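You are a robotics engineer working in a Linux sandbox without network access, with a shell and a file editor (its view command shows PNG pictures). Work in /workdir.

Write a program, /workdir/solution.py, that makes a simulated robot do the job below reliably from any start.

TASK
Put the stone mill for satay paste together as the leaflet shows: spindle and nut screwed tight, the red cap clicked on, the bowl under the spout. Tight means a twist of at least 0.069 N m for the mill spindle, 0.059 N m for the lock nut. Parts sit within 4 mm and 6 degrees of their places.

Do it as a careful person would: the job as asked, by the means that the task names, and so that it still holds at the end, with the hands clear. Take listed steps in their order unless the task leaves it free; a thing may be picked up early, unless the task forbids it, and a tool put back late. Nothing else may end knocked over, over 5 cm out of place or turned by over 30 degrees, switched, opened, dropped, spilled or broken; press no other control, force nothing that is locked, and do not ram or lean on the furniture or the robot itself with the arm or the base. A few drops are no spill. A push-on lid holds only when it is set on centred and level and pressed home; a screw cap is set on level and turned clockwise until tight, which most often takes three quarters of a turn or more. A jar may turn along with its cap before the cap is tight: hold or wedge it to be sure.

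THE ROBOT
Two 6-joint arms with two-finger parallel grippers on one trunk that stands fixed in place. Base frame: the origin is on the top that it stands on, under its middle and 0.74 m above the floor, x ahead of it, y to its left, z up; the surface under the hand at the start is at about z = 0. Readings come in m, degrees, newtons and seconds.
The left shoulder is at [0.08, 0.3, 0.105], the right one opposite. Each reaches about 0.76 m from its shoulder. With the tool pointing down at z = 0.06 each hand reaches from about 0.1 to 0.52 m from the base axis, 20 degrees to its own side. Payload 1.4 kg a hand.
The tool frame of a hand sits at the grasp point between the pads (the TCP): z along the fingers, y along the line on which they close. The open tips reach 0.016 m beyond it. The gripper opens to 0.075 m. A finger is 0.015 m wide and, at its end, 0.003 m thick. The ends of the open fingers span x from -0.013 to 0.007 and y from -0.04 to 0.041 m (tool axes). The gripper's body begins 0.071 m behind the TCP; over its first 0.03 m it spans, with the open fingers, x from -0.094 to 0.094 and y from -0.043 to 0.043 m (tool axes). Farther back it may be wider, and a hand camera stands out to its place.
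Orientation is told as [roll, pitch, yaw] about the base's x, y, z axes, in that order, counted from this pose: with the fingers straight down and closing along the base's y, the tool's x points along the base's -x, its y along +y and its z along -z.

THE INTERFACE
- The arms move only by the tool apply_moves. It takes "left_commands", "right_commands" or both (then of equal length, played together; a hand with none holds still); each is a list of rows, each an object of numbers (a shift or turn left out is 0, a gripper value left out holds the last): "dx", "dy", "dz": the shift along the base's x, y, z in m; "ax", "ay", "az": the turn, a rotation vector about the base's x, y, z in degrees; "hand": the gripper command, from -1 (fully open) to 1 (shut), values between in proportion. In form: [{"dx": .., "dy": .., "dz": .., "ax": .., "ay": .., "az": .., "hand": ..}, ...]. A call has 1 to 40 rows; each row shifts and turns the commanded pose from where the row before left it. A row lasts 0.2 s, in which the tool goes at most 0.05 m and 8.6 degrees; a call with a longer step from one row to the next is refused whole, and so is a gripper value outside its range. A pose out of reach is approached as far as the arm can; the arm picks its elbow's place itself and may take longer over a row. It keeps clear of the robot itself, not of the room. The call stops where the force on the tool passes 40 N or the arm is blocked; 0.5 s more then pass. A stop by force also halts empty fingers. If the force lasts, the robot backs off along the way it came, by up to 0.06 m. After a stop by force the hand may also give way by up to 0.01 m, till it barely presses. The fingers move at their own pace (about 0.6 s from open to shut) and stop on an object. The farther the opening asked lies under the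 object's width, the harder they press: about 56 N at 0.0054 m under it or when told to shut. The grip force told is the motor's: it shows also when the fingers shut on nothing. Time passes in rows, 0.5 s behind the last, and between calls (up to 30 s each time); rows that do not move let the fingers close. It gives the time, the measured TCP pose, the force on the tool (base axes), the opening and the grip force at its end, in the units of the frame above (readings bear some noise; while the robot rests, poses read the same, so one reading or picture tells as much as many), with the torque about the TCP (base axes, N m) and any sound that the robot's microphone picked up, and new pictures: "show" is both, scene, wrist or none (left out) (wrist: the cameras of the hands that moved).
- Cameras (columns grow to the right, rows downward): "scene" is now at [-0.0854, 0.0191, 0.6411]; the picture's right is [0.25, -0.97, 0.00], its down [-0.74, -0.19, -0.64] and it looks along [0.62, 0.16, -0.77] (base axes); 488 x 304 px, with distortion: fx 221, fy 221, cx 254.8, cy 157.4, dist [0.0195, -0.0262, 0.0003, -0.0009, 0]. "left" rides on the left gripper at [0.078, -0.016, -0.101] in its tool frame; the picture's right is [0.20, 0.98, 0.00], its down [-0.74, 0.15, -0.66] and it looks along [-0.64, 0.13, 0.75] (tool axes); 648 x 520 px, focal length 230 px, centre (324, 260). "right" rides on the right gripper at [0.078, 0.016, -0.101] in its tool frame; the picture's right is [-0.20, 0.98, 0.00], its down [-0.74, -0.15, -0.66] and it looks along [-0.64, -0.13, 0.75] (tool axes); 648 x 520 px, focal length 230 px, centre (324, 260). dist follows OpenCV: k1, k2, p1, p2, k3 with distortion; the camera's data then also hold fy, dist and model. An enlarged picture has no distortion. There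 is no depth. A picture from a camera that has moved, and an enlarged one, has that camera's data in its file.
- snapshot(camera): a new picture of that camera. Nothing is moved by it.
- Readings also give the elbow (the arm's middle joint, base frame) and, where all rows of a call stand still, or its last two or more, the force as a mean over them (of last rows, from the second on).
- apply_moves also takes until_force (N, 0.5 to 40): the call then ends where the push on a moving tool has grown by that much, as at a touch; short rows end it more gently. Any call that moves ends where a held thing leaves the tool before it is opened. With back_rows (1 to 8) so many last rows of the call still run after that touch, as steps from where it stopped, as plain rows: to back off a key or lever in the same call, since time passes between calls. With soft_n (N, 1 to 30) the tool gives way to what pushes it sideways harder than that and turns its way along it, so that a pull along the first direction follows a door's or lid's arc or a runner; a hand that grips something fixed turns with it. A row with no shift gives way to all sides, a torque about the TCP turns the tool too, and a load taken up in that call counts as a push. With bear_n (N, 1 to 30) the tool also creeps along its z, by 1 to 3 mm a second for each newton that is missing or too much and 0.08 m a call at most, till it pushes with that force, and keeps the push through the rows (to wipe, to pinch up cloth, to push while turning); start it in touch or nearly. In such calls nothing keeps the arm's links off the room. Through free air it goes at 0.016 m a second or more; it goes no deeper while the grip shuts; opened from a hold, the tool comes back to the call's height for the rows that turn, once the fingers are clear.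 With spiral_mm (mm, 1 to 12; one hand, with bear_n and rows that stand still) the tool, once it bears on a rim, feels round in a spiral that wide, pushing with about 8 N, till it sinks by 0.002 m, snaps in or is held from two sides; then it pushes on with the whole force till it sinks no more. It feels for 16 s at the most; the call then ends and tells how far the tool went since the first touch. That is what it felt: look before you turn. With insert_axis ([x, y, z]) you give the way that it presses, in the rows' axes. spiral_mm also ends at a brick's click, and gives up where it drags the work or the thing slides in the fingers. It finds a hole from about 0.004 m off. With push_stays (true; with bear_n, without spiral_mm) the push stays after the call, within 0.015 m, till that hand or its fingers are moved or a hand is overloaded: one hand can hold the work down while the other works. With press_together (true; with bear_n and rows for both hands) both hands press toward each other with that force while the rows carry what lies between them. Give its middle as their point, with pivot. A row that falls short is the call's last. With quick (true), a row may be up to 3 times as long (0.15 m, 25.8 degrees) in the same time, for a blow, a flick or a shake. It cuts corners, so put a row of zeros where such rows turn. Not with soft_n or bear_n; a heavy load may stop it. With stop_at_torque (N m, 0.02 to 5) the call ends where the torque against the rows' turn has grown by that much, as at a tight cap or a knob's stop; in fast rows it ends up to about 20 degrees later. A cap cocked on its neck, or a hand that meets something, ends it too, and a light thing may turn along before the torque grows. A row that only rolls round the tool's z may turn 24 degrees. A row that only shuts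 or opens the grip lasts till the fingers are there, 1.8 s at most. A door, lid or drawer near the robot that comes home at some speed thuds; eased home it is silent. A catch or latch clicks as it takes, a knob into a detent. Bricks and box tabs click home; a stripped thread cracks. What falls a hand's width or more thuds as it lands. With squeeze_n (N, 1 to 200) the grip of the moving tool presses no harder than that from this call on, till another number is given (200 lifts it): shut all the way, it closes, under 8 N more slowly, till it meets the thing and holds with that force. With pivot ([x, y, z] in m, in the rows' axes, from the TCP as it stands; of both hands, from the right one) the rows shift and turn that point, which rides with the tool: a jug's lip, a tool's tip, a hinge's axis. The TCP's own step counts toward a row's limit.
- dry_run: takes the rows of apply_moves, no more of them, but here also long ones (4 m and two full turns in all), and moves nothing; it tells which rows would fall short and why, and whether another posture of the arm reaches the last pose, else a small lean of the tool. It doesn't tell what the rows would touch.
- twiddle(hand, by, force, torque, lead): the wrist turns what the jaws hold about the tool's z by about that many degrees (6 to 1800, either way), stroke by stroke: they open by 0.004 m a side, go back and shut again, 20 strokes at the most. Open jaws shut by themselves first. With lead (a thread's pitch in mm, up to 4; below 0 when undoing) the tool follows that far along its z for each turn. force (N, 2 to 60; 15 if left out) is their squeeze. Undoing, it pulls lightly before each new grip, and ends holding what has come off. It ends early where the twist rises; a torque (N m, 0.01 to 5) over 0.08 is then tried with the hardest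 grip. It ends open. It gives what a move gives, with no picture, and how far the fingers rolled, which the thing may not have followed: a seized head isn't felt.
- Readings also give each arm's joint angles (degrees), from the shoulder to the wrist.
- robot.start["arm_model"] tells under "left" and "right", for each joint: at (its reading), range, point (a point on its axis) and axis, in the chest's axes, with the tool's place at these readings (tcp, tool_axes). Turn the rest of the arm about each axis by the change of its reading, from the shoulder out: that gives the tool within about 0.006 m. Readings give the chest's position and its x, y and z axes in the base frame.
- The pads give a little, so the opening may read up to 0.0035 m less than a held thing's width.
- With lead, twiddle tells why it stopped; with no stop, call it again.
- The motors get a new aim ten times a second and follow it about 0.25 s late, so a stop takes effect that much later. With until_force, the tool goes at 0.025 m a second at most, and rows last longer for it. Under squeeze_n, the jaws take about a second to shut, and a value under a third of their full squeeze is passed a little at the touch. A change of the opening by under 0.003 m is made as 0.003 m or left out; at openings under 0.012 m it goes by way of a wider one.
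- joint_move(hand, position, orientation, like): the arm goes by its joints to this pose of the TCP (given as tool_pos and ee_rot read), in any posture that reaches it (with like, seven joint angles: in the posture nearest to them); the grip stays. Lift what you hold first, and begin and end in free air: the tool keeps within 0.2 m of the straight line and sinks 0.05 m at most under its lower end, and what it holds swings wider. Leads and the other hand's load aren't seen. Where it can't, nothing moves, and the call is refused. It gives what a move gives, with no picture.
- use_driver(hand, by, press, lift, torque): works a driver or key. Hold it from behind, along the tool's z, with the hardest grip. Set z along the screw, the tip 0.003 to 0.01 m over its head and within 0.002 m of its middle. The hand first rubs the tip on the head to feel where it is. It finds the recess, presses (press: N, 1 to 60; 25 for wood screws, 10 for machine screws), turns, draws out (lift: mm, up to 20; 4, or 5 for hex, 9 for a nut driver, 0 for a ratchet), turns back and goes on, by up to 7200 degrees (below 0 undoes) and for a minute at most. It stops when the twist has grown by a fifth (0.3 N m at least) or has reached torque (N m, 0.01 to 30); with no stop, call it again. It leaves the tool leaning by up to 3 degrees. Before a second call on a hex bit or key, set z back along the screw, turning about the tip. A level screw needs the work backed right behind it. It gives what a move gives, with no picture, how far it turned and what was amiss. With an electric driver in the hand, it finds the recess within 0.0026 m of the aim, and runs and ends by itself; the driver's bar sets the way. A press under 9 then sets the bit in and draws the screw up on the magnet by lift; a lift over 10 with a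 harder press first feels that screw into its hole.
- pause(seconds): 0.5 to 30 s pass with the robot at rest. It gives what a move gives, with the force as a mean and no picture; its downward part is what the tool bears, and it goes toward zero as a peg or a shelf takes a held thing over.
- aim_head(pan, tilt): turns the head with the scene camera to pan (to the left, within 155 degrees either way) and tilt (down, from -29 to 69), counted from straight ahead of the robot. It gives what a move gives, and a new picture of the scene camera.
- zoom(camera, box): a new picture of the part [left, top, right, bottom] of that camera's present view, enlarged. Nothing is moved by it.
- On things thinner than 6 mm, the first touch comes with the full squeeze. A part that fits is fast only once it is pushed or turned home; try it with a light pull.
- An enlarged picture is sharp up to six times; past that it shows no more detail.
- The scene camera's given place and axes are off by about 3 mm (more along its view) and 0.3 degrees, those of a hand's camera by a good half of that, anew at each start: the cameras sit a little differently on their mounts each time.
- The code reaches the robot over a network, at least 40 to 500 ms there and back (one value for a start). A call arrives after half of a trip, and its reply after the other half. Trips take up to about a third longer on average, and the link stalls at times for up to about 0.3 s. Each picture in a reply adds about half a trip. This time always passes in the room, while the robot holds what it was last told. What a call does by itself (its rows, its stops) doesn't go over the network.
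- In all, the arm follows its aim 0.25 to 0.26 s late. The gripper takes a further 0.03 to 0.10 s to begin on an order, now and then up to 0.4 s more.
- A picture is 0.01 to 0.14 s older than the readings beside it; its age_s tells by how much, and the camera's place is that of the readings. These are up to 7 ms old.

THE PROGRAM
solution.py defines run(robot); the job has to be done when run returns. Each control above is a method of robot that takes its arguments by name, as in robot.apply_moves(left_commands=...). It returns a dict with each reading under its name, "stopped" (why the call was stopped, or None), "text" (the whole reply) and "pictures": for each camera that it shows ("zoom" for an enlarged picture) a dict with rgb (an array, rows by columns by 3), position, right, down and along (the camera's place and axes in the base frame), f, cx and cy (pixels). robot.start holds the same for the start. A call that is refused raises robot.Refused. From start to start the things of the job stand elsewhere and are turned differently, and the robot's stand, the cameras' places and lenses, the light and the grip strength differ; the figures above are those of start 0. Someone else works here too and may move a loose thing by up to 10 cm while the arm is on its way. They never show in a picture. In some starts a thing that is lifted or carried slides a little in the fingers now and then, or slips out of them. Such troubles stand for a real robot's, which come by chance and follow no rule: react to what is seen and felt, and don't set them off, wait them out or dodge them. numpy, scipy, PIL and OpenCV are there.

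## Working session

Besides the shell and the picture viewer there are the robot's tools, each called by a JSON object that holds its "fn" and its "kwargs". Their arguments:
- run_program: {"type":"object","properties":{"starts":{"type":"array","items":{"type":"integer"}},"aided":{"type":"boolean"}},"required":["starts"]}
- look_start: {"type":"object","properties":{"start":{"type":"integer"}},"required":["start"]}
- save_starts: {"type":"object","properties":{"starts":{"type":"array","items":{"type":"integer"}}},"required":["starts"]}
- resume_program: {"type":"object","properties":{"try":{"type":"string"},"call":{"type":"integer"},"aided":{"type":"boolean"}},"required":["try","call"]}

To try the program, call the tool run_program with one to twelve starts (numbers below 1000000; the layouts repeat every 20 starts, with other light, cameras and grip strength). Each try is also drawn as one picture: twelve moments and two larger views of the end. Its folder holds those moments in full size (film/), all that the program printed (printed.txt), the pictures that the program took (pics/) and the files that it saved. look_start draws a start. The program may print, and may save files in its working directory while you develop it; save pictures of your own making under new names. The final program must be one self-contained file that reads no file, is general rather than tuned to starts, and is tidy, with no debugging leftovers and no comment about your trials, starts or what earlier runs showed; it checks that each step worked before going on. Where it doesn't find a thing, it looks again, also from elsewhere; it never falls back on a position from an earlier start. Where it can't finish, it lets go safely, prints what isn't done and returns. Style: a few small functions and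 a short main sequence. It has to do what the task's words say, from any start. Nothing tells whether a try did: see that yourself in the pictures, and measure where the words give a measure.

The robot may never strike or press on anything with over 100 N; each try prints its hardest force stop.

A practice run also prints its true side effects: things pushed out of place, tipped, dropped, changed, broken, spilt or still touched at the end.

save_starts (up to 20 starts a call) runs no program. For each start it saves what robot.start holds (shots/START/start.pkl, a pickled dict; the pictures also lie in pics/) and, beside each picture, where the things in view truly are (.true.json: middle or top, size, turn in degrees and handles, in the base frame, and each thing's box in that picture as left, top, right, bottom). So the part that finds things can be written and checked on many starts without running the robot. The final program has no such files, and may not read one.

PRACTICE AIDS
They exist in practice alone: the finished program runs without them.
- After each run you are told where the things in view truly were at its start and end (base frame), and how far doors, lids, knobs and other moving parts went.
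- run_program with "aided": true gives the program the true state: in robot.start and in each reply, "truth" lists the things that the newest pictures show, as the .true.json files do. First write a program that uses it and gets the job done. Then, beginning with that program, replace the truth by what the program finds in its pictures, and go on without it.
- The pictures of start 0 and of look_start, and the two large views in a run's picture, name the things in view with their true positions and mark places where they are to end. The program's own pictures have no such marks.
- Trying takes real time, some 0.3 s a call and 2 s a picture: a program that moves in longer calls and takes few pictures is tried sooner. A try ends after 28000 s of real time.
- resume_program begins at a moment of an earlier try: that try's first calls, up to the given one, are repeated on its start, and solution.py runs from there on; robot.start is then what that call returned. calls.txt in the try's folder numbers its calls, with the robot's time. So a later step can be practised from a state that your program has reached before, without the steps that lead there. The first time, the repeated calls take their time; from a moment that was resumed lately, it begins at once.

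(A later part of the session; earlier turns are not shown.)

```bash
cd /workdir && ls && wc -l src/* && cat build.sh && cat src/1_geometry* src/2_vision*
```

```text
__pycache__
build.sh
data
dev
from.sh
lay.py
lg.sh
mont.py
ov.py
par.sh
pics
runs
shots
sm.sh
solution.py
src
start0
  157 src/1_geometry.py
  237 src/2_vision.py
  149 src/3_models.py
  136 src/4_arm.py
  110 src/5_shop.py
  369 src/6_skills.py
  266 src/7_find.py
   93 src/8_main.py
 1517 total
#!/bin/sh
cat src/[1-9]_*.py > solution.py
[ -n "$1" ] && cat dev/hooks.py "$1" >> solution.py
python3 -m py_compile solution.py && wc -l solution.py
"""Puts the stone mill together as its leaflet shows.

Things are found by laying the edges of their models on the pictures. A Kalman filter keeps their
poses together with the errors of the arms and cameras, so that each look also calibrates the arm.
Lengths are in metres and angles in radians, but models and spreads are in millimetres and degrees.
"""
from collections import namedtuple
from itertools import accumulate, repeat
from operator import itemgetter

import cv2
import numpy as np
from scipy.spatial.transform import Rotation

MM, DEG = 0.001, np.pi / 180
UNITS = np.repeat([MM, DEG], 3)


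class Trouble(Exception):
    """A step did not go as planned."""


# ---------------------------------------------------------------- poses

def unit(v):
    return v / (np.linalg.norm(v, axis=-1, keepdims=True) + 1e-12)


def about(axis, angles):
    """Rotation matrices about the x, y or z axis."""
    angles = np.asarray(angles, float)
    return Rotation.from_rotvec(angles.reshape(-1, 1) * np.eye(3)[axis]).as_matrix().reshape(*angles.shape, 3, 3)


def pose(place=(0, 0, 0), turn=np.eye(3)):
    """4 x 4 poses from places and rotation matrices."""
    T = np.tile(np.eye(4), (*np.broadcast_shapes(np.shape(place)[:-1], turn.shape[:-2]), 1, 1))
    T[..., :3, :3], T[..., :3, 3] = turn, place
    return T


def inv(T):
    return np.linalg.inv(T)


def raised(T, height):
    return pose(np.multiply.outer(height, (0, 0, 1))) @ T


def put(T, points):
    """Points, as rows, carried by one pose or by each of several."""
    turned = np.asarray(points) @ np.swapaxes(T[..., :3, :3], -1, -2)
    return turned + (T[..., :3, 3] if np.ndim(points) == 1 else T[..., None, :3, 3])


def gap(A, B):
    """The shift and turn, in A's axes, that lead from pose A to pose B."""
    T = inv(A) @ B
    return np.r_[T[:3, 3], Rotation.from_matrix(T[:3, :3]).as_rotvec()]


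def moved(T, step):
    return T @ pose(step[..., :3], Rotation.from_rotvec(step[..., 3:]).as_matrix())


def adjoint(T):
    """The matrix that carries a small shift and turn from T's frame to the frame that T is given in."""
    R = T[:3, :3]
    return np.block([[R, np.cross(T[:3, 3], R.T).T], [0 * R, R]])


# ---------------------------------------------------------------- shapes

Shape = namedtuple("Shape", "points tangents left right triangles blocks")


def loft(rings, step, blocks=()):
    """The surface through a stack of closed outlines: points on its edges, with the faces on both sides."""
    a, d = rings[:-1] * MM, rings[1:] * MM
    b, c = np.roll(a, -1, 1), np.roll(d, -1, 1)
    faces = unit(np.cross(d - b, c - a))
    edges = np.concatenate([np.stack(e, -2).reshape(-1, 4, 3) for e in
                            ((a[1:], b[1:], faces[:-1], faces[1:]), (a, d, np.roll(faces, 1, 1), faces))])
    edges = edges[(edges[:, 2] * edges[:, 3]).sum(1) < 0.99999]
    count = np.ceil(np.linalg.norm(edges[:, 1] - edges[:, 0], axis=1) / (step * MM)).astype(int)
    share = np.concatenate([(np.arange(n) + 0.5) / n for n in count])[:, None]
    start, end, left, right = np.repeat(edges, count, 0).transpose(1, 0, 2)
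    coarse = rings[:, ::max(1, rings.shape[1] // 24)] * MM
    a, d = coarse[:-1], coarse[1:]
    b, c = np.roll(a, -1, 1), np.roll(d, -1, 1)
    triangles = np.concatenate([np.stack(t, -2).reshape(-1, 3, 3) for t in ((a, c, b), (a, d, c))])
    return Shape(start + share * (end - start), unit(end - start), left, right, triangles, np.reshape(blocks, (-1, 7)) * MM)


def lathe(profile, x=0.0, step=2.0, sides=48):
    """A turned solid from (radius, height) pairs, listed from the top outward and down."""
    angle = np.arange(sides) * 2 * np.pi / sides
    rings = np.array([np.c_[x + r * np.cos(angle), r * np.sin(angle), z + 0 * angle] for r, z in profile])
    walls = [(max(r, s), low, high) for (r, high), (s, low) in zip(profile, profile[1:]) if high > low + 1.3]
    return loft(rings, step, [(x - r, -r, low, x + r, r, high, r) for r, low, high in walls])


def slab(x0, x1, y0, y1, z0, z1, corner=0.0, step=4.0):
    """A box with rounded upright edges."""
    arc = np.linspace(0, np.pi / 2, 6 if corner else 1) + np.c_[0:4] * np.pi / 2
    centres = np.array([(x1, y1), (x0, y1), (x0, y0), (x1, y0)]) + corner * np.array([(-1, -1), (1, -1), (1, 1), (-1, 1)])
    outline = (centres[:, None] + corner * np.stack([np.cos(arc), np.sin(arc)], -1)).reshape(-1, 2)
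    middle = 0 * outline + outline.mean(0)
    rings = np.array([np.c_[o, np.full(len(o), z)] for o, z in ((middle, z1), (outline, z1), (outline, z0), (middle, z0))])
    return loft(rings, step, (x0, y0, z0, x1, y1, z1, corner))


def hole(radius, z, x=0.0):
    return lathe([(radius, z - 0.4), (radius, z), (radius + 0.4, z)], x, sides=24)


def join(*shapes):
    return Shape(*map(np.concatenate, zip(*shapes)))


def hidden(points, eye, triangles):
    """Which points lie behind one of the triangles, seen from the eye."""
    corners = triangles - eye
    corners = corners[np.linalg.det(corners) < -1e-13]
    rays = points - eye
    rays = rays - 1.2 * MM * unit(rays)
    u, v, w = inv(corners).astype("f4").transpose(2, 0, 1) @ rays.T.astype("f4")
    return ((u > 0) & (v > 0) & (w > 0) & (u + v + w > 1)).any(0)


def contour(shape, eye, screens=()):
    """Indices of the edge points that show from the eye: outlines and sharp creases."""
    rays = eye - shape.points
    left, right = (rays * shape.left).sum(1) > 0, (rays * shape.right).sum(1) > 0
    sharp = (shape.left * shape.right).sum(1) < 0.6
    index = np.flatnonzero((left != right) | (left & sharp))
    return index[~hidden(shape.points[index], eye, np.concatenate([shape.triangles, *screens]))]


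def skin(shape, eye, screens=(), count=30):
    """Points spread over the side of a shape that shows from the eye."""
    area = (-np.linalg.det(shape.triangles - eye)).clip(0).cumsum()
    points = shape.triangles[np.searchsorted(area, (np.arange(count) + 0.5) / count * area[-1])].mean(1)
    return points[~hidden(points, eye, np.concatenate([shape.triangles, *screens]))]


def distances(points, blocks):
    """How far each point lies outside each block (below 0: inside), with the blocks as the first axis."""
    result = []
    for block in blocks:
        x, y, z = np.moveaxis(np.abs(points - (block[:3] + block[3:6]) / 2) - (block[3:6] - block[:3]) / 2, -1, 0)
        x, y = x + block[6], y + block[6]
        side = np.hypot(x.clip(0), y.clip(0)) + np.maximum(x, y).clip(None, 0) - block[6]
        result.append(np.hypot(side.clip(0), z.clip(0)) + np.maximum(side, z).clip(None, 0))
    return np.array(result)


# ---------------------------------------------------------------- edges in pictures

TINT = np.array([[1 / 3, 1, 0], [1 / 3, -1, -1], [1 / 3, 0, 1]], "f4")


class View:
    """A picture without distortion, with its camera and its colour gradients."""

    def __init__(self, picture, camera):
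        self.rgb, self.camera, self.f = picture["rgb"], camera, picture["f"]
        self.centre = np.array([picture["cx"], picture["cy"]]) - 0.5
        self.size, self.open = np.array(self.rgb.shape[1::-1]), np.ones(self.rgb.shape[:2], "u1")
        self.logs = cv2.GaussianBlur(np.log(self.rgb.astype("f4") + 15), (0, 0), 1.1)
        self.slopes = [cv2.Sobel(self.logs, -1, *d, scale=1 / 8) for d in ((1, 0), (0, 1))]
        self.noise = max(0.006, 2.5 * float(np.median(np.linalg.norm(self.slopes[0], axis=2))))

    def pixels(self, T, points):
        local = put(inv(self.camera.pose()) @ T, points)
        return local[..., :2] / np.maximum(local[..., 2:], 1e-3) * self.f + self.centre

    def shows(self, pixels, margin=3):
        return ((pixels > margin) & (pixels < self.size - margin)).all(-1)

    def eye(self, T):
        return put(inv(T), self.camera.pose()[:3, 3])

    def ray(self, pixel):
        return self.camera.pose()[:3, :3] @ unit(np.r_[pixel - self.centre, self.f])

    def tints(self, T, points):
        """The brightness, redness and blueness at those of the points that the picture shows."""
        pixels = self.pixels(T, points)
        u, v = pixels[self.shows(pixels)].round().astype(int).T
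        return self.logs[v, u] @ TINT

    def wipe(self, shape, T, screens=()):
        """Leave the edges that a shape accounts for out of all further searches."""
        index = self.outline(shape, T, screens)
        for way in np.arange(-5, 5.1, 0.5) * MM if len(index) else ():
            pixels, normals, _ = self.trace(shape._replace(points=shape.points + way * shape.tangents), T, index)
            offset, clear = self.edges_near(pixels, normals, 2)
            for pixel in (pixels + offset[:, None] * normals)[clear > 0.3].round().astype(int).tolist():
                cv2.circle(self.open, pixel, 2, 0, -1)

    def outline(self, shape, T, screens=()):
        """Indices of the edge points that the picture shows of a shape at pose T."""
        index = contour(shape, self.eye(T), [put(inv(T), s) for s in screens])
        pixels = self.pixels(T, shape.points[index])
        u, v = pixels.round().clip(0, self.size - 1).astype(int).T
        return index[self.shows(pixels) & (self.open[v, u] > 0)]

    def trace(self, shape, T, index):
        """Pixels and normals of these edge points, and how a shift and turn of the shape moves them."""
        points = shape.points[index]
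        pixels = self.pixels(T, points)
        normals = unit(self.pixels(T, points + 1e-4 * shape.tangents[index]) - pixels)[:, ::-1] * (1, -1)
        pull = np.stack([((self.pixels(T, points + 1e-5 * e) - pixels) * normals).sum(1) for e in np.eye(3)], 1) * 1e5
        return pixels, normals, np.c_[pull, np.cross(points, pull)]

    def edges_near(self, pixels, normals, reach):
        """For each pixel, the offset of the likeliest edge along its normal, and how clear that edge is."""
        offsets = np.arange(-int(reach) - 1, int(reach) + 2)
        line = (pixels[:, None] + offsets[:, None] * normals[:, None]).astype("f4")
        gx, gy = (cv2.remap(s, line, None, cv2.INTER_LINEAR) for s in self.slopes)
        nx, ny = normals.T[..., None, None]
        steep = (np.linalg.norm(gx * nx + gy * ny, axis=-1) - 0.7 * np.linalg.norm(gx * ny - gy * nx, axis=-1)).clip(0)
        before, here, after = steep[:, :-2], steep[:, 1:-1], steep[:, 2:]
        clear = (here >= before) * (here > after) * here ** 2 / (here ** 2 + self.noise ** 2)
        best = np.argmax(clear * here ** 0.3 * np.exp(-(offsets[1:-1] / reach) ** 2), 1)
        before, here, after, clear = (a[np.arange(len(best)), best] for a in (before, here, after, clear))
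        return offsets[best + 1] + np.clip((after - before) / (4 * here - 2 * before - 2 * after + 1e-9), -0.5, 0.5), clear

    def edge_maps(self, slack):
        """For eight directions, how clearly an edge of that direction lies within slack pixels."""
        gx, gy = self.slopes
        xx, xy, yy = (gx * gx).sum(2), (gx * gy).sum(2), (gy * gy).sum(2)
        maps = []
        for c, s in about(2, np.arange(8) * np.pi / 8)[:, :2, 0].astype("f4"):
            along = np.abs(c * c * xx + 2 * c * s * xy + s * s * yy)
            steep = (np.sqrt(along) - 1.5 * np.sqrt(np.abs(xx + yy - along))).clip(0) ** 2
            clear = cv2.dilate(self.open * steep / (steep + self.noise ** 2), np.ones((2 * slack + 1,) * 2))
            maps.append(cv2.blur(clear, (slack + 1 | 1,) * 2))
        return np.array(maps)


Fit = namedtuple("Fit", "pose score information count")


def fit(view, shape, T, prior, doubt, screens=(), reaches=(8, 6, 4, 3, 2)):
    """Move a shape from pose T till its edges lie on the picture's, held to the prior pose by its covariance."""
    stiffness = inv(doubt)
    for turn, reach in enumerate(reaches):
        if turn % 2 == 0:
            index = view.outline(shape, T, screens)
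        if len(index) < 8:
            return Fit(prior, 0.0, 0 * doubt, 0)
        pixels, normals, slope = view.trace(shape, T, index)
        offset, clear = view.edges_near(pixels, normals, reach)
        step = np.zeros(6)
        for width in (1.0, 0.5, 0.3, 0.3):
            weight = clear / (1 + ((offset - slope @ step) / max(width * reach, 0.7)) ** 2) ** 2
            weighted = slope.T * weight * min(1, 60 / len(index)) / max(1, reach / 3) ** 2
            step = np.linalg.solve(weighted @ slope + stiffness, weighted @ offset + stiffness @ gap(T, prior))
        T = moved(T, step)
    return Fit(T, np.mean(clear * np.exp(-((offset - slope @ step) / 1.5) ** 2)), weighted @ slope, len(index))


def directions(normals):
    return np.round(np.arctan2(normals[..., 1], normals[..., 0]) * 8 / np.pi).astype(int) % 8


def guesses(view, shape, T, doubt, index, reach, count=5):
    """The poses, among those that the doubt allows, at which the shape meets most edges."""
    index, slack = index[::1 + len(index) // 150], 2 + reach // 25
    steps = np.r_[[np.zeros(6)], np.random.default_rng(0).multivariate_normal(np.zeros(6), doubt, 300)]
    poses = moved(T, steps[np.argsort(((steps @ inv(doubt)) * steps).sum(1))])
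    pixels = view.pixels(poses, shape.points[index])
    shifts = pixels.mean(1) - pixels[0].mean(0)
    pixels -= shifts[:, None]
    margin = 2 * reach + 1
    maps = np.pad(view.edge_maps(slack), ((0, 0), (margin, margin), (margin, margin)), constant_values=0.1)
    camera = view.camera.pose()
    scale = put(inv(camera) @ T, shape.points[index])[:, 2].mean() / view.f
    found, tried = [], np.zeros(len(poses), bool)
    for _ in range(25):
        k = np.argmin(tried)
        tried |= np.linalg.norm(pixels - pixels[k], axis=2).mean(1) < slack
        origins = (pixels[k].round().astype(int) + margin - reach).clip(0, view.size + margin - 1)
        votes = sum(maps[d, v:v + margin, u:u + margin] for d, (u, v) in zip(directions(view.trace(shape, poses[k], index)[1]), origins))
        for v, u in np.argwhere((votes == cv2.dilate(votes, np.ones((9, 9)))) & (votes > 0.7 * votes.max())):
            found.append((votes[v, u], camera[:3, :2] @ ((u - reach, v - reach) - shifts[k]) * scale, k))
        if tried.all():
            break
    return [pose(shift) @ poses[k] for _, shift, k in sorted(found, key=lambda f: -f[0])[:count]]


def mosaic(whole, tiles):
    """One sharp picture from enlarged parts of a picture, each brought to its exposure."""
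    f = tiles[0]["f"]
    boxes = np.array([(np.outer((0, 1), tile["rgb"].shape[1::-1]) - (tile["cx"], tile["cy"])) * f / tile["f"] for tile in tiles])
    centre, size = -boxes[:, 0].min(0), np.ptp(boxes, axis=(0, 1)).astype(int)

    def spread(picture):
        scale = f / picture["f"]
        warp = np.c_[scale * np.eye(2), centre - scale * np.array((picture["cx"], picture["cy"])) + (scale - 1) / 2]
        return cv2.warpAffine(picture["rgb"].astype("f4"), warp, size, borderValue=[np.nan] * 3)

    rgb = np.nan_to_num(spread(whole))
    for tile in map(spread, tiles):
        inside = np.isfinite(tile[..., 0])
        rgb[inside] = tile[inside] * rgb[inside].mean(0) / tile[inside].mean(0)
    return {"rgb": rgb.clip(0, 255).astype("u1"), "f": f, "cx": centre[0], "cy": centre[1]}


def camera_pose(picture):
    axes = np.column_stack([picture[k] for k in ("right", "down", "along")])
    return pose(picture["position"], Rotation.from_matrix(axes).as_matrix())


# ---------------------------------------------------------------- what is known, and how well

class Body:
    """Something with a pose on its parent, and perhaps a shape."""

    def __init__(self, name="", shape=None):
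        self.name, self.shape, self.parent, self.local, self.placed = name, shape, None, np.eye(4), False

    def pose(self):
        return self.parent.pose() @ self.local if self.parent else self.local

    def forget(self):
        self.parent, self.local, self.placed = None, self.pose(), False

    def screws(self):
        """How its six unknowns move it, in the room's frame."""
        return adjoint(self.pose())

    def nudge(self, step):
        self.local = moved(self.local, step)


class Belief:
    """A Kalman filter over a tree of bodies, with six unknowns for each."""

    def __init__(self):
        self.cells, self.doubt = {}, np.zeros((0, 0))

    def fix(self, body, parent, T, spread, frame=None):
        """Forget what is known of a body, and put it on a parent at pose T."""
        if body not in self.cells:
            self.cells[body] = slice(len(self.doubt), len(self.doubt) + 6)
            self.doubt = np.pad(self.doubt, (0, 6))
        body.parent, body.local, body.placed = parent, inv(parent.pose()) @ T if parent else T, True
        self.doubt[self.cells[body]] = self.doubt[:, self.cells[body]] = 0
        self.loosen(body, spread, frame)
        return body

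    def loosen(self, body, spread, frame=None):
        """Allow that a body has moved by the spread, along and about the axes of the frame or its own."""
        root = (np.eye(6) if frame is None else adjoint(inv(body.pose()) @ frame)) * spread * UNITS
        self.doubt[self.cells[body], self.cells[body]] += root @ root.T

    def between(self, body, other):
        """How the unknowns move a body against another, in its own frame."""
        slope, into = np.zeros((6, len(self.doubt))), adjoint(inv(body.pose()))
        for link, sign in ((body, 1), (other, -1)):
            while link:
                slope[:, self.cells[link]] += sign * into @ link.screws()
                link = link.parent
        return slope

    def measure(self, view, body, screens=(), least=0.45):
        """Look for a body where it is thought to be. Learn from it if it is there; return how well it fits."""
        T, slope = body.pose(), self.between(body, view.camera)
        index = view.outline(body.shape, T, screens)
        if len(index) < 12:
            return 0.0
        depth = np.r_[view.eye(T), 0, 0, 0] * 0.1 * MM / np.ptp(body.shape.points[index], axis=0).max()
        doubt = slope @ self.doubt @ slope.T + np.diag((0.1 * UNITS) ** 2) + np.outer(depth, depth)
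        pull = view.trace(body.shape, T, index)[2]
        reach = int(4 + 4 * np.sqrt(np.percentile(((pull @ doubt) * pull).sum(1), 80)))
        starts = [T] + (guesses(view, body.shape, T, doubt, index, min(reach, 120)) if reach > 7 else [])
        reaches = np.geomspace(np.clip(reach / 3, 5, 12), 2, 7)
        fits = [fit(view, body.shape, start, T, doubt, screens, reaches) for start in starts]
        surprises = [gap(T, f.pose) @ np.linalg.solve(doubt, gap(T, f.pose)) for f in fits]
        best, surprise = max(zip(fits, surprises), key=lambda pair: pair[0].score - 0.004 * pair[1])
        score = best.score - 0.004 * max(0, surprise - 20)
        if score >= least:
            gain = self.doubt @ slope.T @ inv(doubt)
            self.doubt -= gain @ (doubt - inv(inv(doubt) + best.information)) @ gain.T
            self.doubt = (self.doubt + self.doubt.T) / 2
            steps = gain @ gap(T, best.pose)
            for other, cells in self.cells.items():
                other.nudge(steps[cells])
        return score
```

```bash
cd /workdir && cat src/3_models* src/4_arm*
```

```text
# ---------------------------------------------------------------- the kit and the robot

def ring(inner, outer, height, edge):
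    return lathe([(inner, height / 2), (inner, height), (outer - edge, height), (outer, height - edge), (outer, edge),
                  (outer - edge, 0), (inner, 0), (inner, height / 2)])


# The mill's origin is the top middle of the lower stone, the board's the middle of its underside; x runs along the spout.
MILL = join(lathe([(0, 0), (46.9, 0), (46.9, -19.7), (72.9, -19.7), (72.9, -8.9), (83, -8.9), (83, -24), (0, -24)], step=12),
            hole(3.9, 0.01), slab(-49, 49, -49, 49, -76, -24, step=8), slab(-90, 180, -85, 85, -89.6, -76, 10.6, step=8),
            *[slab(83, 108.8, y, y + 7.3, -26.6, -8.9, step=7) for y in (-15.1, 7.8)],
            *[slab(89.7, 130.8, y, y + 9.6, -76, -71.8, step=8) for y in (-29.2, 19.6)])
BOARD = join(slab(-410, 410, -170, 170, 0, 9, step=12), slab(-385.5, -195.5, 82, 118, 9, 27, step=6),
             *[slab(x - 6, x + 6, -120, -80, 9, 16, step=8) for x in (-200, -135)],
             *[slab(x - 4, x + 4, -132, -88, 9, 16, step=8) for x in (235, 302)])
BOARD_TOP, MILL_TOP, PITCH = 9 * MM, 99 * MM, 1.25 * MM


class Seat:
    """A place on a host that takes a part. Counted outward from it: where the way in begins, how far a part must get, and where it stops."""

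    def __init__(self, host, place, entry, home, stop=-20, way=(0, 0, 1), turn=np.eye(3), gate=None):
        self.host, self.place, self.entry, self.home, self.stop = host, np.multiply(place, MM), entry * MM, home * MM, stop * MM
        self.way, self.turn, self.stages = unit(np.array(way)), turn, [gate, self] if gate else [self]

    def pose(self, spin=0.0, out=0.0):
        """A part's pose in the seat, or some way out of it."""
        return self.host.pose() @ pose(self.place + out * self.way, self.turn @ about(2, spin))

    def hover(self, spin=0.0, height=0.025):
        """A part's pose above the way in."""
        return raised(self.stages[0].pose(spin, self.stages[0].entry), height)

    def way_in(self, count):
        return np.linspace(self.hover(0, 0), self.pose(), count)

    def miss(self, poses):
        """How far poses of a part lie from the way in."""
        return np.linalg.norm(poses[..., None, :3, 3] - self.way_in(50)[:, :3, 3], axis=-1).min(-1) + (poses[..., 2, 2] < 0.95)

    def outward(self):
        return self.host.pose()[:3, :3] @ self.way

    def out(self, part):
        return (part.pose() - self.pose())[:3, 3] @ self.outward()

    def spin(self, part):
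        return np.arctan2(*(inv(self.pose()) @ part.pose())[1::-1, 0])


# Colours as they compare with the board's: the logarithms of brightness, red over green and blue over green.
TINTS = {"spindle": (-0.25, -0.06, 0.05), "brass ring": (-0.4, 0.09, -0.6), "upper stone": (-0.2, -0.13, 0.18), "crank arm": (-0.4, 0.13, 0.1),
         "drive peg": (-0.3, 0.08, -0.22), "white washer": (0.35, -0.14, 0.2), "lock nut": (0, -0.15, 0.2), "crank grip": (-0.3, 0.1, -0.23),
         "red cap": (-0.4, 0.52, 0.12), "feed hopper": (-0.8, 0.5, -0.2), "bowl": (-0.2, -0.15, 0.33)}


class Part(Body):
    """A part to be fitted, with the point and width to grip it by. Its origin is the middle of its underside, its z its axis."""

    def __init__(self, name, shape, hold, width, seat, squeeze=40, keyed=False, screwed=False):
        super().__init__(name, shape)
        self.hold, self.width, self.seat, self.squeeze = np.multiply(hold, MM), width * MM, seat, squeeze
        self.height, self.keyed, self.screwed, self.fast = shape.points[:, 2].max(), keyed, screwed, False

    def fitted(self):
        return self.parent is self.seat.host


def kit(mill):
    """The parts, in the leaflet's order."""
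    spindle = Part("spindle", lathe([(0, 92), (3.1, 92), (3.6, 91.3), (3.6, 76), (5.2, 76), (6, 75.2), (6, 10.5), (5.5, 10), (3.7, 10),
                                     (3.7, 1), (3, 0), (0, 0)], step=3), (0, 0, 40), 12, Seat(mill, (0, 0, -10), 10, 11.5), screwed=True)
    brass = Part("brass ring", ring(6.5, 13, 5, 0.7), (0, 0, 5.2), 26, Seat(spindle, (0, 0, 10), 82, 8))
    stone = Part("upper stone", join(lathe([(0, 49), (25.8, 49), (25.8, 33), (47, 33), (47, 0), (0, 0)], step=7), hole(6.6, 49),
                                     hole(5.1, 33, 38), hole(6.5, 33, -37)), (0, 0, 42), 51.6, Seat(spindle, (0, 0, 10.5), 81.5, 4), 200, True)
    crank = Part("crank arm", join(slab(-16, 106, -14, 14, 0, 12, 10), hole(6.5, 12), hole(4.4, 12, 38),
                                   lathe([(0, 69), (3, 69), (4, 68), (4, 12)], 90, 3, 24)), (90, 0, 40), 8, Seat(spindle, (0, 0, 59.5), 32.5, 7), 40, True)
    peg = Part("drive peg", lathe([(0, 53), (6.9, 53), (7.9, 51.9), (7.9, 40), (3.9, 40), (3.9, 1.9), (2.6, 0), (0, 0)]),
               (0, 0, 46), 16, Seat(stone, (38, 0, 21), 12, 4, gate=Seat(crank, (38, 0, -1), 13, 6, 2)))
    washer = Part("white washer", ring(6.5, 12.5, 4, 0.5), (0, 0, 5.2), 25, Seat(spindle, (0, 0, 71.5), 20.5, 8))
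    nut = Part("lock nut", lathe([(4.2, 7), (4.2, 14), (12.9, 14), (13.5, 13.4), (13.5, 5.6), (12.9, 5), (8.5, 5), (8.5, 0.5), (8, 0), (4.2, 0), (4.2, 7)]),
               (0, 0, 9), 27, Seat(spindle, (0, 0, 76), 16, 11.5), 20, screwed=True)
    grip = Part("crank grip", lathe([(4.35, 24), (4.35, 48), (9.4, 48), (10.4, 47), (12.1, 26.4), (12.1, 21.6), (10.4, 1), (9.4, 0), (4.35, 0), (4.35, 24)]),
                (0, 0, 24), 24, Seat(crank, (90, 0, 12), 57, 6))
    cap = Part("red cap", lathe([(0, 14), (6, 13.4), (9, 11.5), (9, 0.4), (8.6, 0), (4, 0), (4, 8), (0, 8)]), (0, 0, 7), 18, Seat(crank, (90, 0, 61), 8, 6))
    hopper = Part("feed hopper", lathe([(4, 30), (17.8, 60), (18.8, 52), (8.3, 31.8), (8.3, 12), (5.7, 12), (5.7, 1.8), (4.7, 0), (3.5, 0), (3.5, 20)]),
                  (0, 0, 54), 37, Seat(stone, (-37, 0, 21), 12, 4), 15)
    bowl = Part("bowl", lathe([(0, 7), (20, 10), (25.5, 32), (28, 32), (25.8, 15.5), (24.3, 11.9), (18.6, 5), (18.6, 0), (0, 0)], step=4),
                (0, 0, 27), 56, Seat(mill, (122, 0, -76), 24, 2, 0.5, (1, 0, 0.12)), 15)
    return [spindle, brass, stone, crank, peg, washer, nut, grip, cap, hopper, bowl]


DOWN = np.diag([-1.0, 1.0, -1.0])
SHOULDER, UPPER_ARM, FOREARM, WRIST_LINK = np.array([0.02, 0, 0.1049]), 0.264, 0.2523, 0.074
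LIMITS = np.array([[-140, -28, 30, -11.8, -88, -118], [140, 165, 160, 164, 88, 118]]) * DEG
# In the tool's frame: where the wrist's axes meet, and the point of the pads that pinches.
WRIST, PINCH = np.array([-44, 0, -166.3]) * MM, np.array([4, 0, 12.3]) * MM
WIDEST = 75 * MM
# Cuts through a finger from its tip up: z, x of its back, y of its inner and outer face. Its front is at x = 7.
FINGER = np.array([(16.2, -3.3, 0, 2.7), (7.8, -11.9, 0, 4.3), (-10.9, -28.8, 0.85, 7.5), (-52.7, -66.2, 3.45, 25.1), (-58, -66, 4, 25.5)])
CARRIAGE, LIMB = slab(-80, -25, -55, 55, -100, -51), slab(-30, 270, -30, 30, -32, 32, step=30)
# Balls that cover the gripper's body and the left hand's camera: x, y, z, radius.
BALLS = np.array([(x, y, -78, 24) for x in (-70, -42, -14) for y in (-38, 0, 38)] + [(-44, 0, z, 34) for z in (-115, -145, -175)]
                 + [(86, -17, -110, 21), (55, -12, -135, 14), (20, -6, -150, 14)]) * MM


def fingers(opening, margin=0.0):
    half, front = opening / MM / 2, 7 + margin
    rings = np.array([[(front, half + near, z), (front, half + far, z), (back, half + far, z), (back, half + near, z)]
                      for z, back, near, far in FINGER + margin * np.array([1, -1, 0, 1])])
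    rings = np.r_[[0 * rings[0] + rings[0].mean(0)], rings, [0 * rings[-1] + rings[-1].mean(0)]]
    return join(loft(rings, 3), loft(rings[:, ::-1] * (1, -1, 1), 3))


def finger_balls(opening):
    balls = []
    for z in (14.7, 10, 4, -3, -11, -21, -33, -47):
        back, near, far = (np.interp(-z, -FINGER[:, 0], column) for column in FINGER.T[1:])
        radius = (far - near) / 2
        balls += [(x, side * (opening / MM / 2 + near + radius), z, radius) for x in np.linspace(back + radius, 7 - radius, 4) for side in (1, -1)]
    return np.array(balls) * MM


def aim(heading, lean):
    """The tool's orientation with level jaws, the fingers leaning from straight down toward the heading."""
    return about(2, heading) @ about(1, -np.asarray(lean)) @ DOWN


def joints(T):
    """Joint angles for tool poses over the arm's foot: swing, upper arm, elbow, wrist pitch, wrist yaw, roll."""
    x, y, z = np.moveaxis(put(T, WRIST), -1, 0)
    R = about(2, -np.arctan2(y, x)) @ T[..., :3, :3]
    pitch = np.arctan2(R[..., 0, 2], -R[..., 2, 2])
    R = about(1, pitch) @ R
    out, up = np.hypot(x, y) - SHOULDER[0] - WRIST_LINK * np.sin(pitch), z - SHOULDER[2] + WRIST_LINK * np.cos(pitch)
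    elbow = np.arccos(np.clip((UPPER_ARM ** 2 + FOREARM ** 2 - out ** 2 - up ** 2) / (2 * UPPER_ARM * FOREARM), -1, 1))
    lift = np.arctan2(up, out) + np.arctan2(FOREARM * np.sin(elbow), UPPER_ARM - FOREARM * np.cos(elbow))
    return np.stack([np.arctan2(y, x), lift, elbow, pitch - lift - elbow + np.pi, np.arcsin(R[..., 1, 2].clip(-1, 1)),
                     np.arctan2(R[..., 0, 1], -R[..., 0, 0])], -1)


def links(q):
    """The frames of the six joints, and the tool's pose, over the arm's foot."""
    q = np.moveaxis(q, -1, 0)
    steps = [pose(turn=about(2, q[0])), pose(SHOULDER, about(1, -q[1])), pose((UPPER_ARM, 0, 0), about(1, np.pi - q[2])),
             pose((FOREARM, 0, 0), about(1, -q[3])), pose((0, 0, -WRIST_LINK), about(0, q[4])), pose(turn=DOWN @ about(2, q[5])), pose(-WRIST)]
    return list(accumulate(steps, np.matmul))


# ---------------------------------------------------------------- an arm

class Arm(Body):
    """One arm with its hand and camera. Its own unknowns are the offsets of its joints."""

    def __init__(self, shop, name):
        super().__init__(name)
        self.shop, self.offsets, self.q, self.held, self.heard, self.pinching = shop, np.zeros(6), None, None, "", False
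        start, belief = shop.robot.start, shop.belief
        self.foot = pose((*start["arm_model"][name]["point"][0][:2], 0))
        self.side = np.sign(self.foot[1, 3])
        self.rest = pose((0.40, self.side * 0.33, 0.40), aim(self.side * 5 * DEG, 75 * DEG))
        belief.fix(self, belief.fix(Body(), None, self.foot, (5, 5, 3, 0.2, 0.2, 0.4)), self.foot, [2] * 6)
        self.hand = belief.fix(Body("fingers"), self, self.pose(), (1.5, 1.5, 1.5, 0.5, 0.5, 1))
        self.read(start)
        self.tare()
        self.camera = belief.fix(Body(name), self.hand, camera_pose(start["pictures"][name]), (1.8, 1.8, 1.8, 0.2, 0.2, 0.2))

    def screws(self):
        frames = self.parent.pose() @ links(self.q + self.offsets)[:6]
        axes = frames[range(6), :3, (2, 1, 1, 1, 0, 2)]
        return np.c_[np.cross(frames[:, :3, 3], axes), axes].T * (1, -1, -1, -1, 1, 1) * DEG / UNITS

    def nudge(self, step):
        self.offsets += step * DEG / UNITS
        self.local = links(self.q + self.offsets)[-1]

    def read(self, reply):
        turn = Rotation.from_euler("xyz", reply[self.name + "_ee_rot"], degrees=True).as_matrix()
        q = joints(inv(self.foot) @ pose(reply[self.name + "_tool_pos"], turn @ DOWN))
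        way = 0 if self.q is None else min(1, np.linalg.norm(q - self.q))
        self.q, self.opening = q, reply[self.name + "_opening"]
        self.nudge(np.zeros(6))
        self.shop.belief.loosen(self.hand, np.repeat([1, 0.25], 3) * (0.2 + 1.1 * np.sqrt(way)))
        self.hand.shape = fingers(self.opening)

    def solve(self, T):
        """The joint readings at which the hand is at these poses."""
        return joints(inv(self.parent.pose()) @ T @ inv(self.hand.local)) - self.offsets

    def balls(self, q, opening, load=None):
        """Centres and radii of balls that cover the arm, and what it holds, at these joint readings."""
        frames = [self.parent.pose() @ frame for frame in links(q + self.offsets)]
        hand = np.r_[finger_balls(opening), BALLS * (1, self.side, 1, 1)]
        if load:
            points = put(load.local, load.shape.points[::1 + len(load.shape.points) // 60])
            hand = np.r_[hand, np.c_[points, np.full(len(points), 2 * MM)]]
        forearm = np.linspace((0, 0, 0), (FOREARM, 0, 0), 5)
        centres = np.concatenate([put(frames[-1] @ self.hand.local, hand[:, :3]), put(frames[2], forearm)], -2)
        return centres, np.r_[hand[:, 3], [0.05] * 5]

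    def strain(self, q):
        """A cost for postures near the joints' limits or with a twisted wrist; infinite beyond the limits."""
        slack = np.minimum(q - LIMITS[0], LIMITS[1] - q) / DEG
        cost = ((1 - slack / 14).clip(0) ** 2).sum(-1) + 0.15 * (q[..., 4:] ** 2).sum(-1)
        return np.where(slack.min(-1) > 2.5, cost, np.inf)

    def bend(self, T):
        """The pose that pinches at the same point, leant and turned no more than the arm needs to reach it."""
        lean, turn = np.mgrid[-45:46:5, -30:31:5].reshape(2, -1) * DEG
        poses = pose(put(T, PINCH), about(2, turn) @ T[:3, :3] @ about(1, lean)) @ pose(-PINCH)
        return poses[np.argmin(self.strain(self.solve(poses)).clip(1.2, 99) + 0.3 * np.hypot(lean, 2 * turn))]

    def command(self, rows, **options):
        reply = self.shop.robot.apply_moves(**{self.name + "_commands": rows}, **options)
        self.read(reply)
        self.heard += reply.get("heard") or ""
        return reply

    def follow(self, path, pace=0.03, **options):
        """Move through a path of joint readings, by at most the pace in each row."""
        poses, rows = links(np.vstack([self.q, path]))[-1], []
        for A, B in zip(poses, poses[1:]):
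            step = (gap(A, B).reshape(2, 3) @ A[:3, :3].T) / [[1], [DEG]]
            count = int(max(np.linalg.norm(step, axis=1) / (pace, 8))) + 1
            rows += [dict(zip(("dx", "dy", "dz", "ax", "ay", "az"), (step.ravel() / count).tolist()))] * count
        self.sent = pose(self.sent[:3, 3] + poses[-1, :3, 3] - poses[0, :3, 3], poses[-1, :3, :3] @ poses[0, :3, :3].T @ self.sent[:3, :3])
        for first in range(0, len(rows), 40):
            reply = self.command(rows[first:first + 40], **options)
            if reply["stopped"]:
                self.tare()
                break
        return reply

    def tare(self):
        """Take the hand to be free of pressure as it stands."""
        self.sent = links(self.q)[-1]

    def pressure(self):
        """How far the command has run ahead of the hand."""
        return (self.sent - links(self.q)[-1])[:3, 3]

    def relax(self):
        self.follow(2 * self.q - joints(self.sent))

    def settle(self, T, within=0.7 * MM, pace=0.012):
        """Go straight to a pose, and correct what the soft joints leave."""
        for gain in (1, 0.8, 0.7, 0.6, 0.6, 0.6, 0.5):
            if self.follow([self.q + gain * (self.solve(T) - self.q)] * 3, pace)["stopped"]:
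                raise Trouble("the arm met something")
            miss = gap(self.hand.pose(), T)
            if np.linalg.norm(miss[:3]) < within and np.linalg.norm(miss[3:]) < within * 1.2 * DEG / MM:
                break

    def travel(self, T):
        """Go to a far pose by the joints, in a bow that keeps clear of everything."""
        goal, share = self.solve(T), np.linspace(0, 1, 21)[1:, None]
        if (np.abs(goal - goal.clip(*LIMITS)) > 2 * DEG).any():
            raise Trouble("the place is out of reach")
        bows = np.r_[[np.zeros(6)], self.shop.random.normal((0, 14, -4, 0, 0, 0), (12, 14, 16, 14, 10, 8), (70, 6)) * DEG]
        paths = self.q + (goal - self.q) * (3 - 2 * share) * share ** 2 + bows[:, None] * np.sin(np.pi * share).clip(0) ** 1.2
        paths = paths.clip(np.min([LIMITS[0] + 3 * DEG, goal, self.q], 0), np.max([LIMITS[1] - 3 * DEG, goal, self.q], 0))
        gaps = self.shop.clearances(self, *self.balls(paths, self.opening, self.held))
        cost = ((1 - gaps / 0.035).clip(0) ** 3).sum((0, 2)) + 50 * (gaps.min(0) < 0).sum(1) + np.linalg.norm(bows, axis=1)
        cost += 0.3 * self.strain(paths).clip(0, 3).sum(1) + (paths[..., 2] - 140 * DEG).clip(0).sum(1) * 3
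        if self.follow(paths[np.argmin(cost)], 0.04)["stopped"]:
            raise Trouble("the arm was stopped on its way")

    def open(self, opening):
        self.pinching = False
        self.command([{"hand": float(np.clip(1 - 2 * opening / WIDEST, -1, 1))}])

    def shut(self, squeeze):
        self.tare()
        self.heard, self.pinching = "", True
        self.command([{"hand": 1.0}], squeeze_n=squeeze)

    def lift_off(self, height):
        """Let go, and lift the fingers straight up."""
        if self.pinching:
            self.relax()
            self.open(self.opening + 0.0135)
        self.held = None
        self.follow([self.solve(self.bend(T)) for T in raised(self.hand.pose(), np.linspace(0, height, 6)[1:])], 0.012)
```

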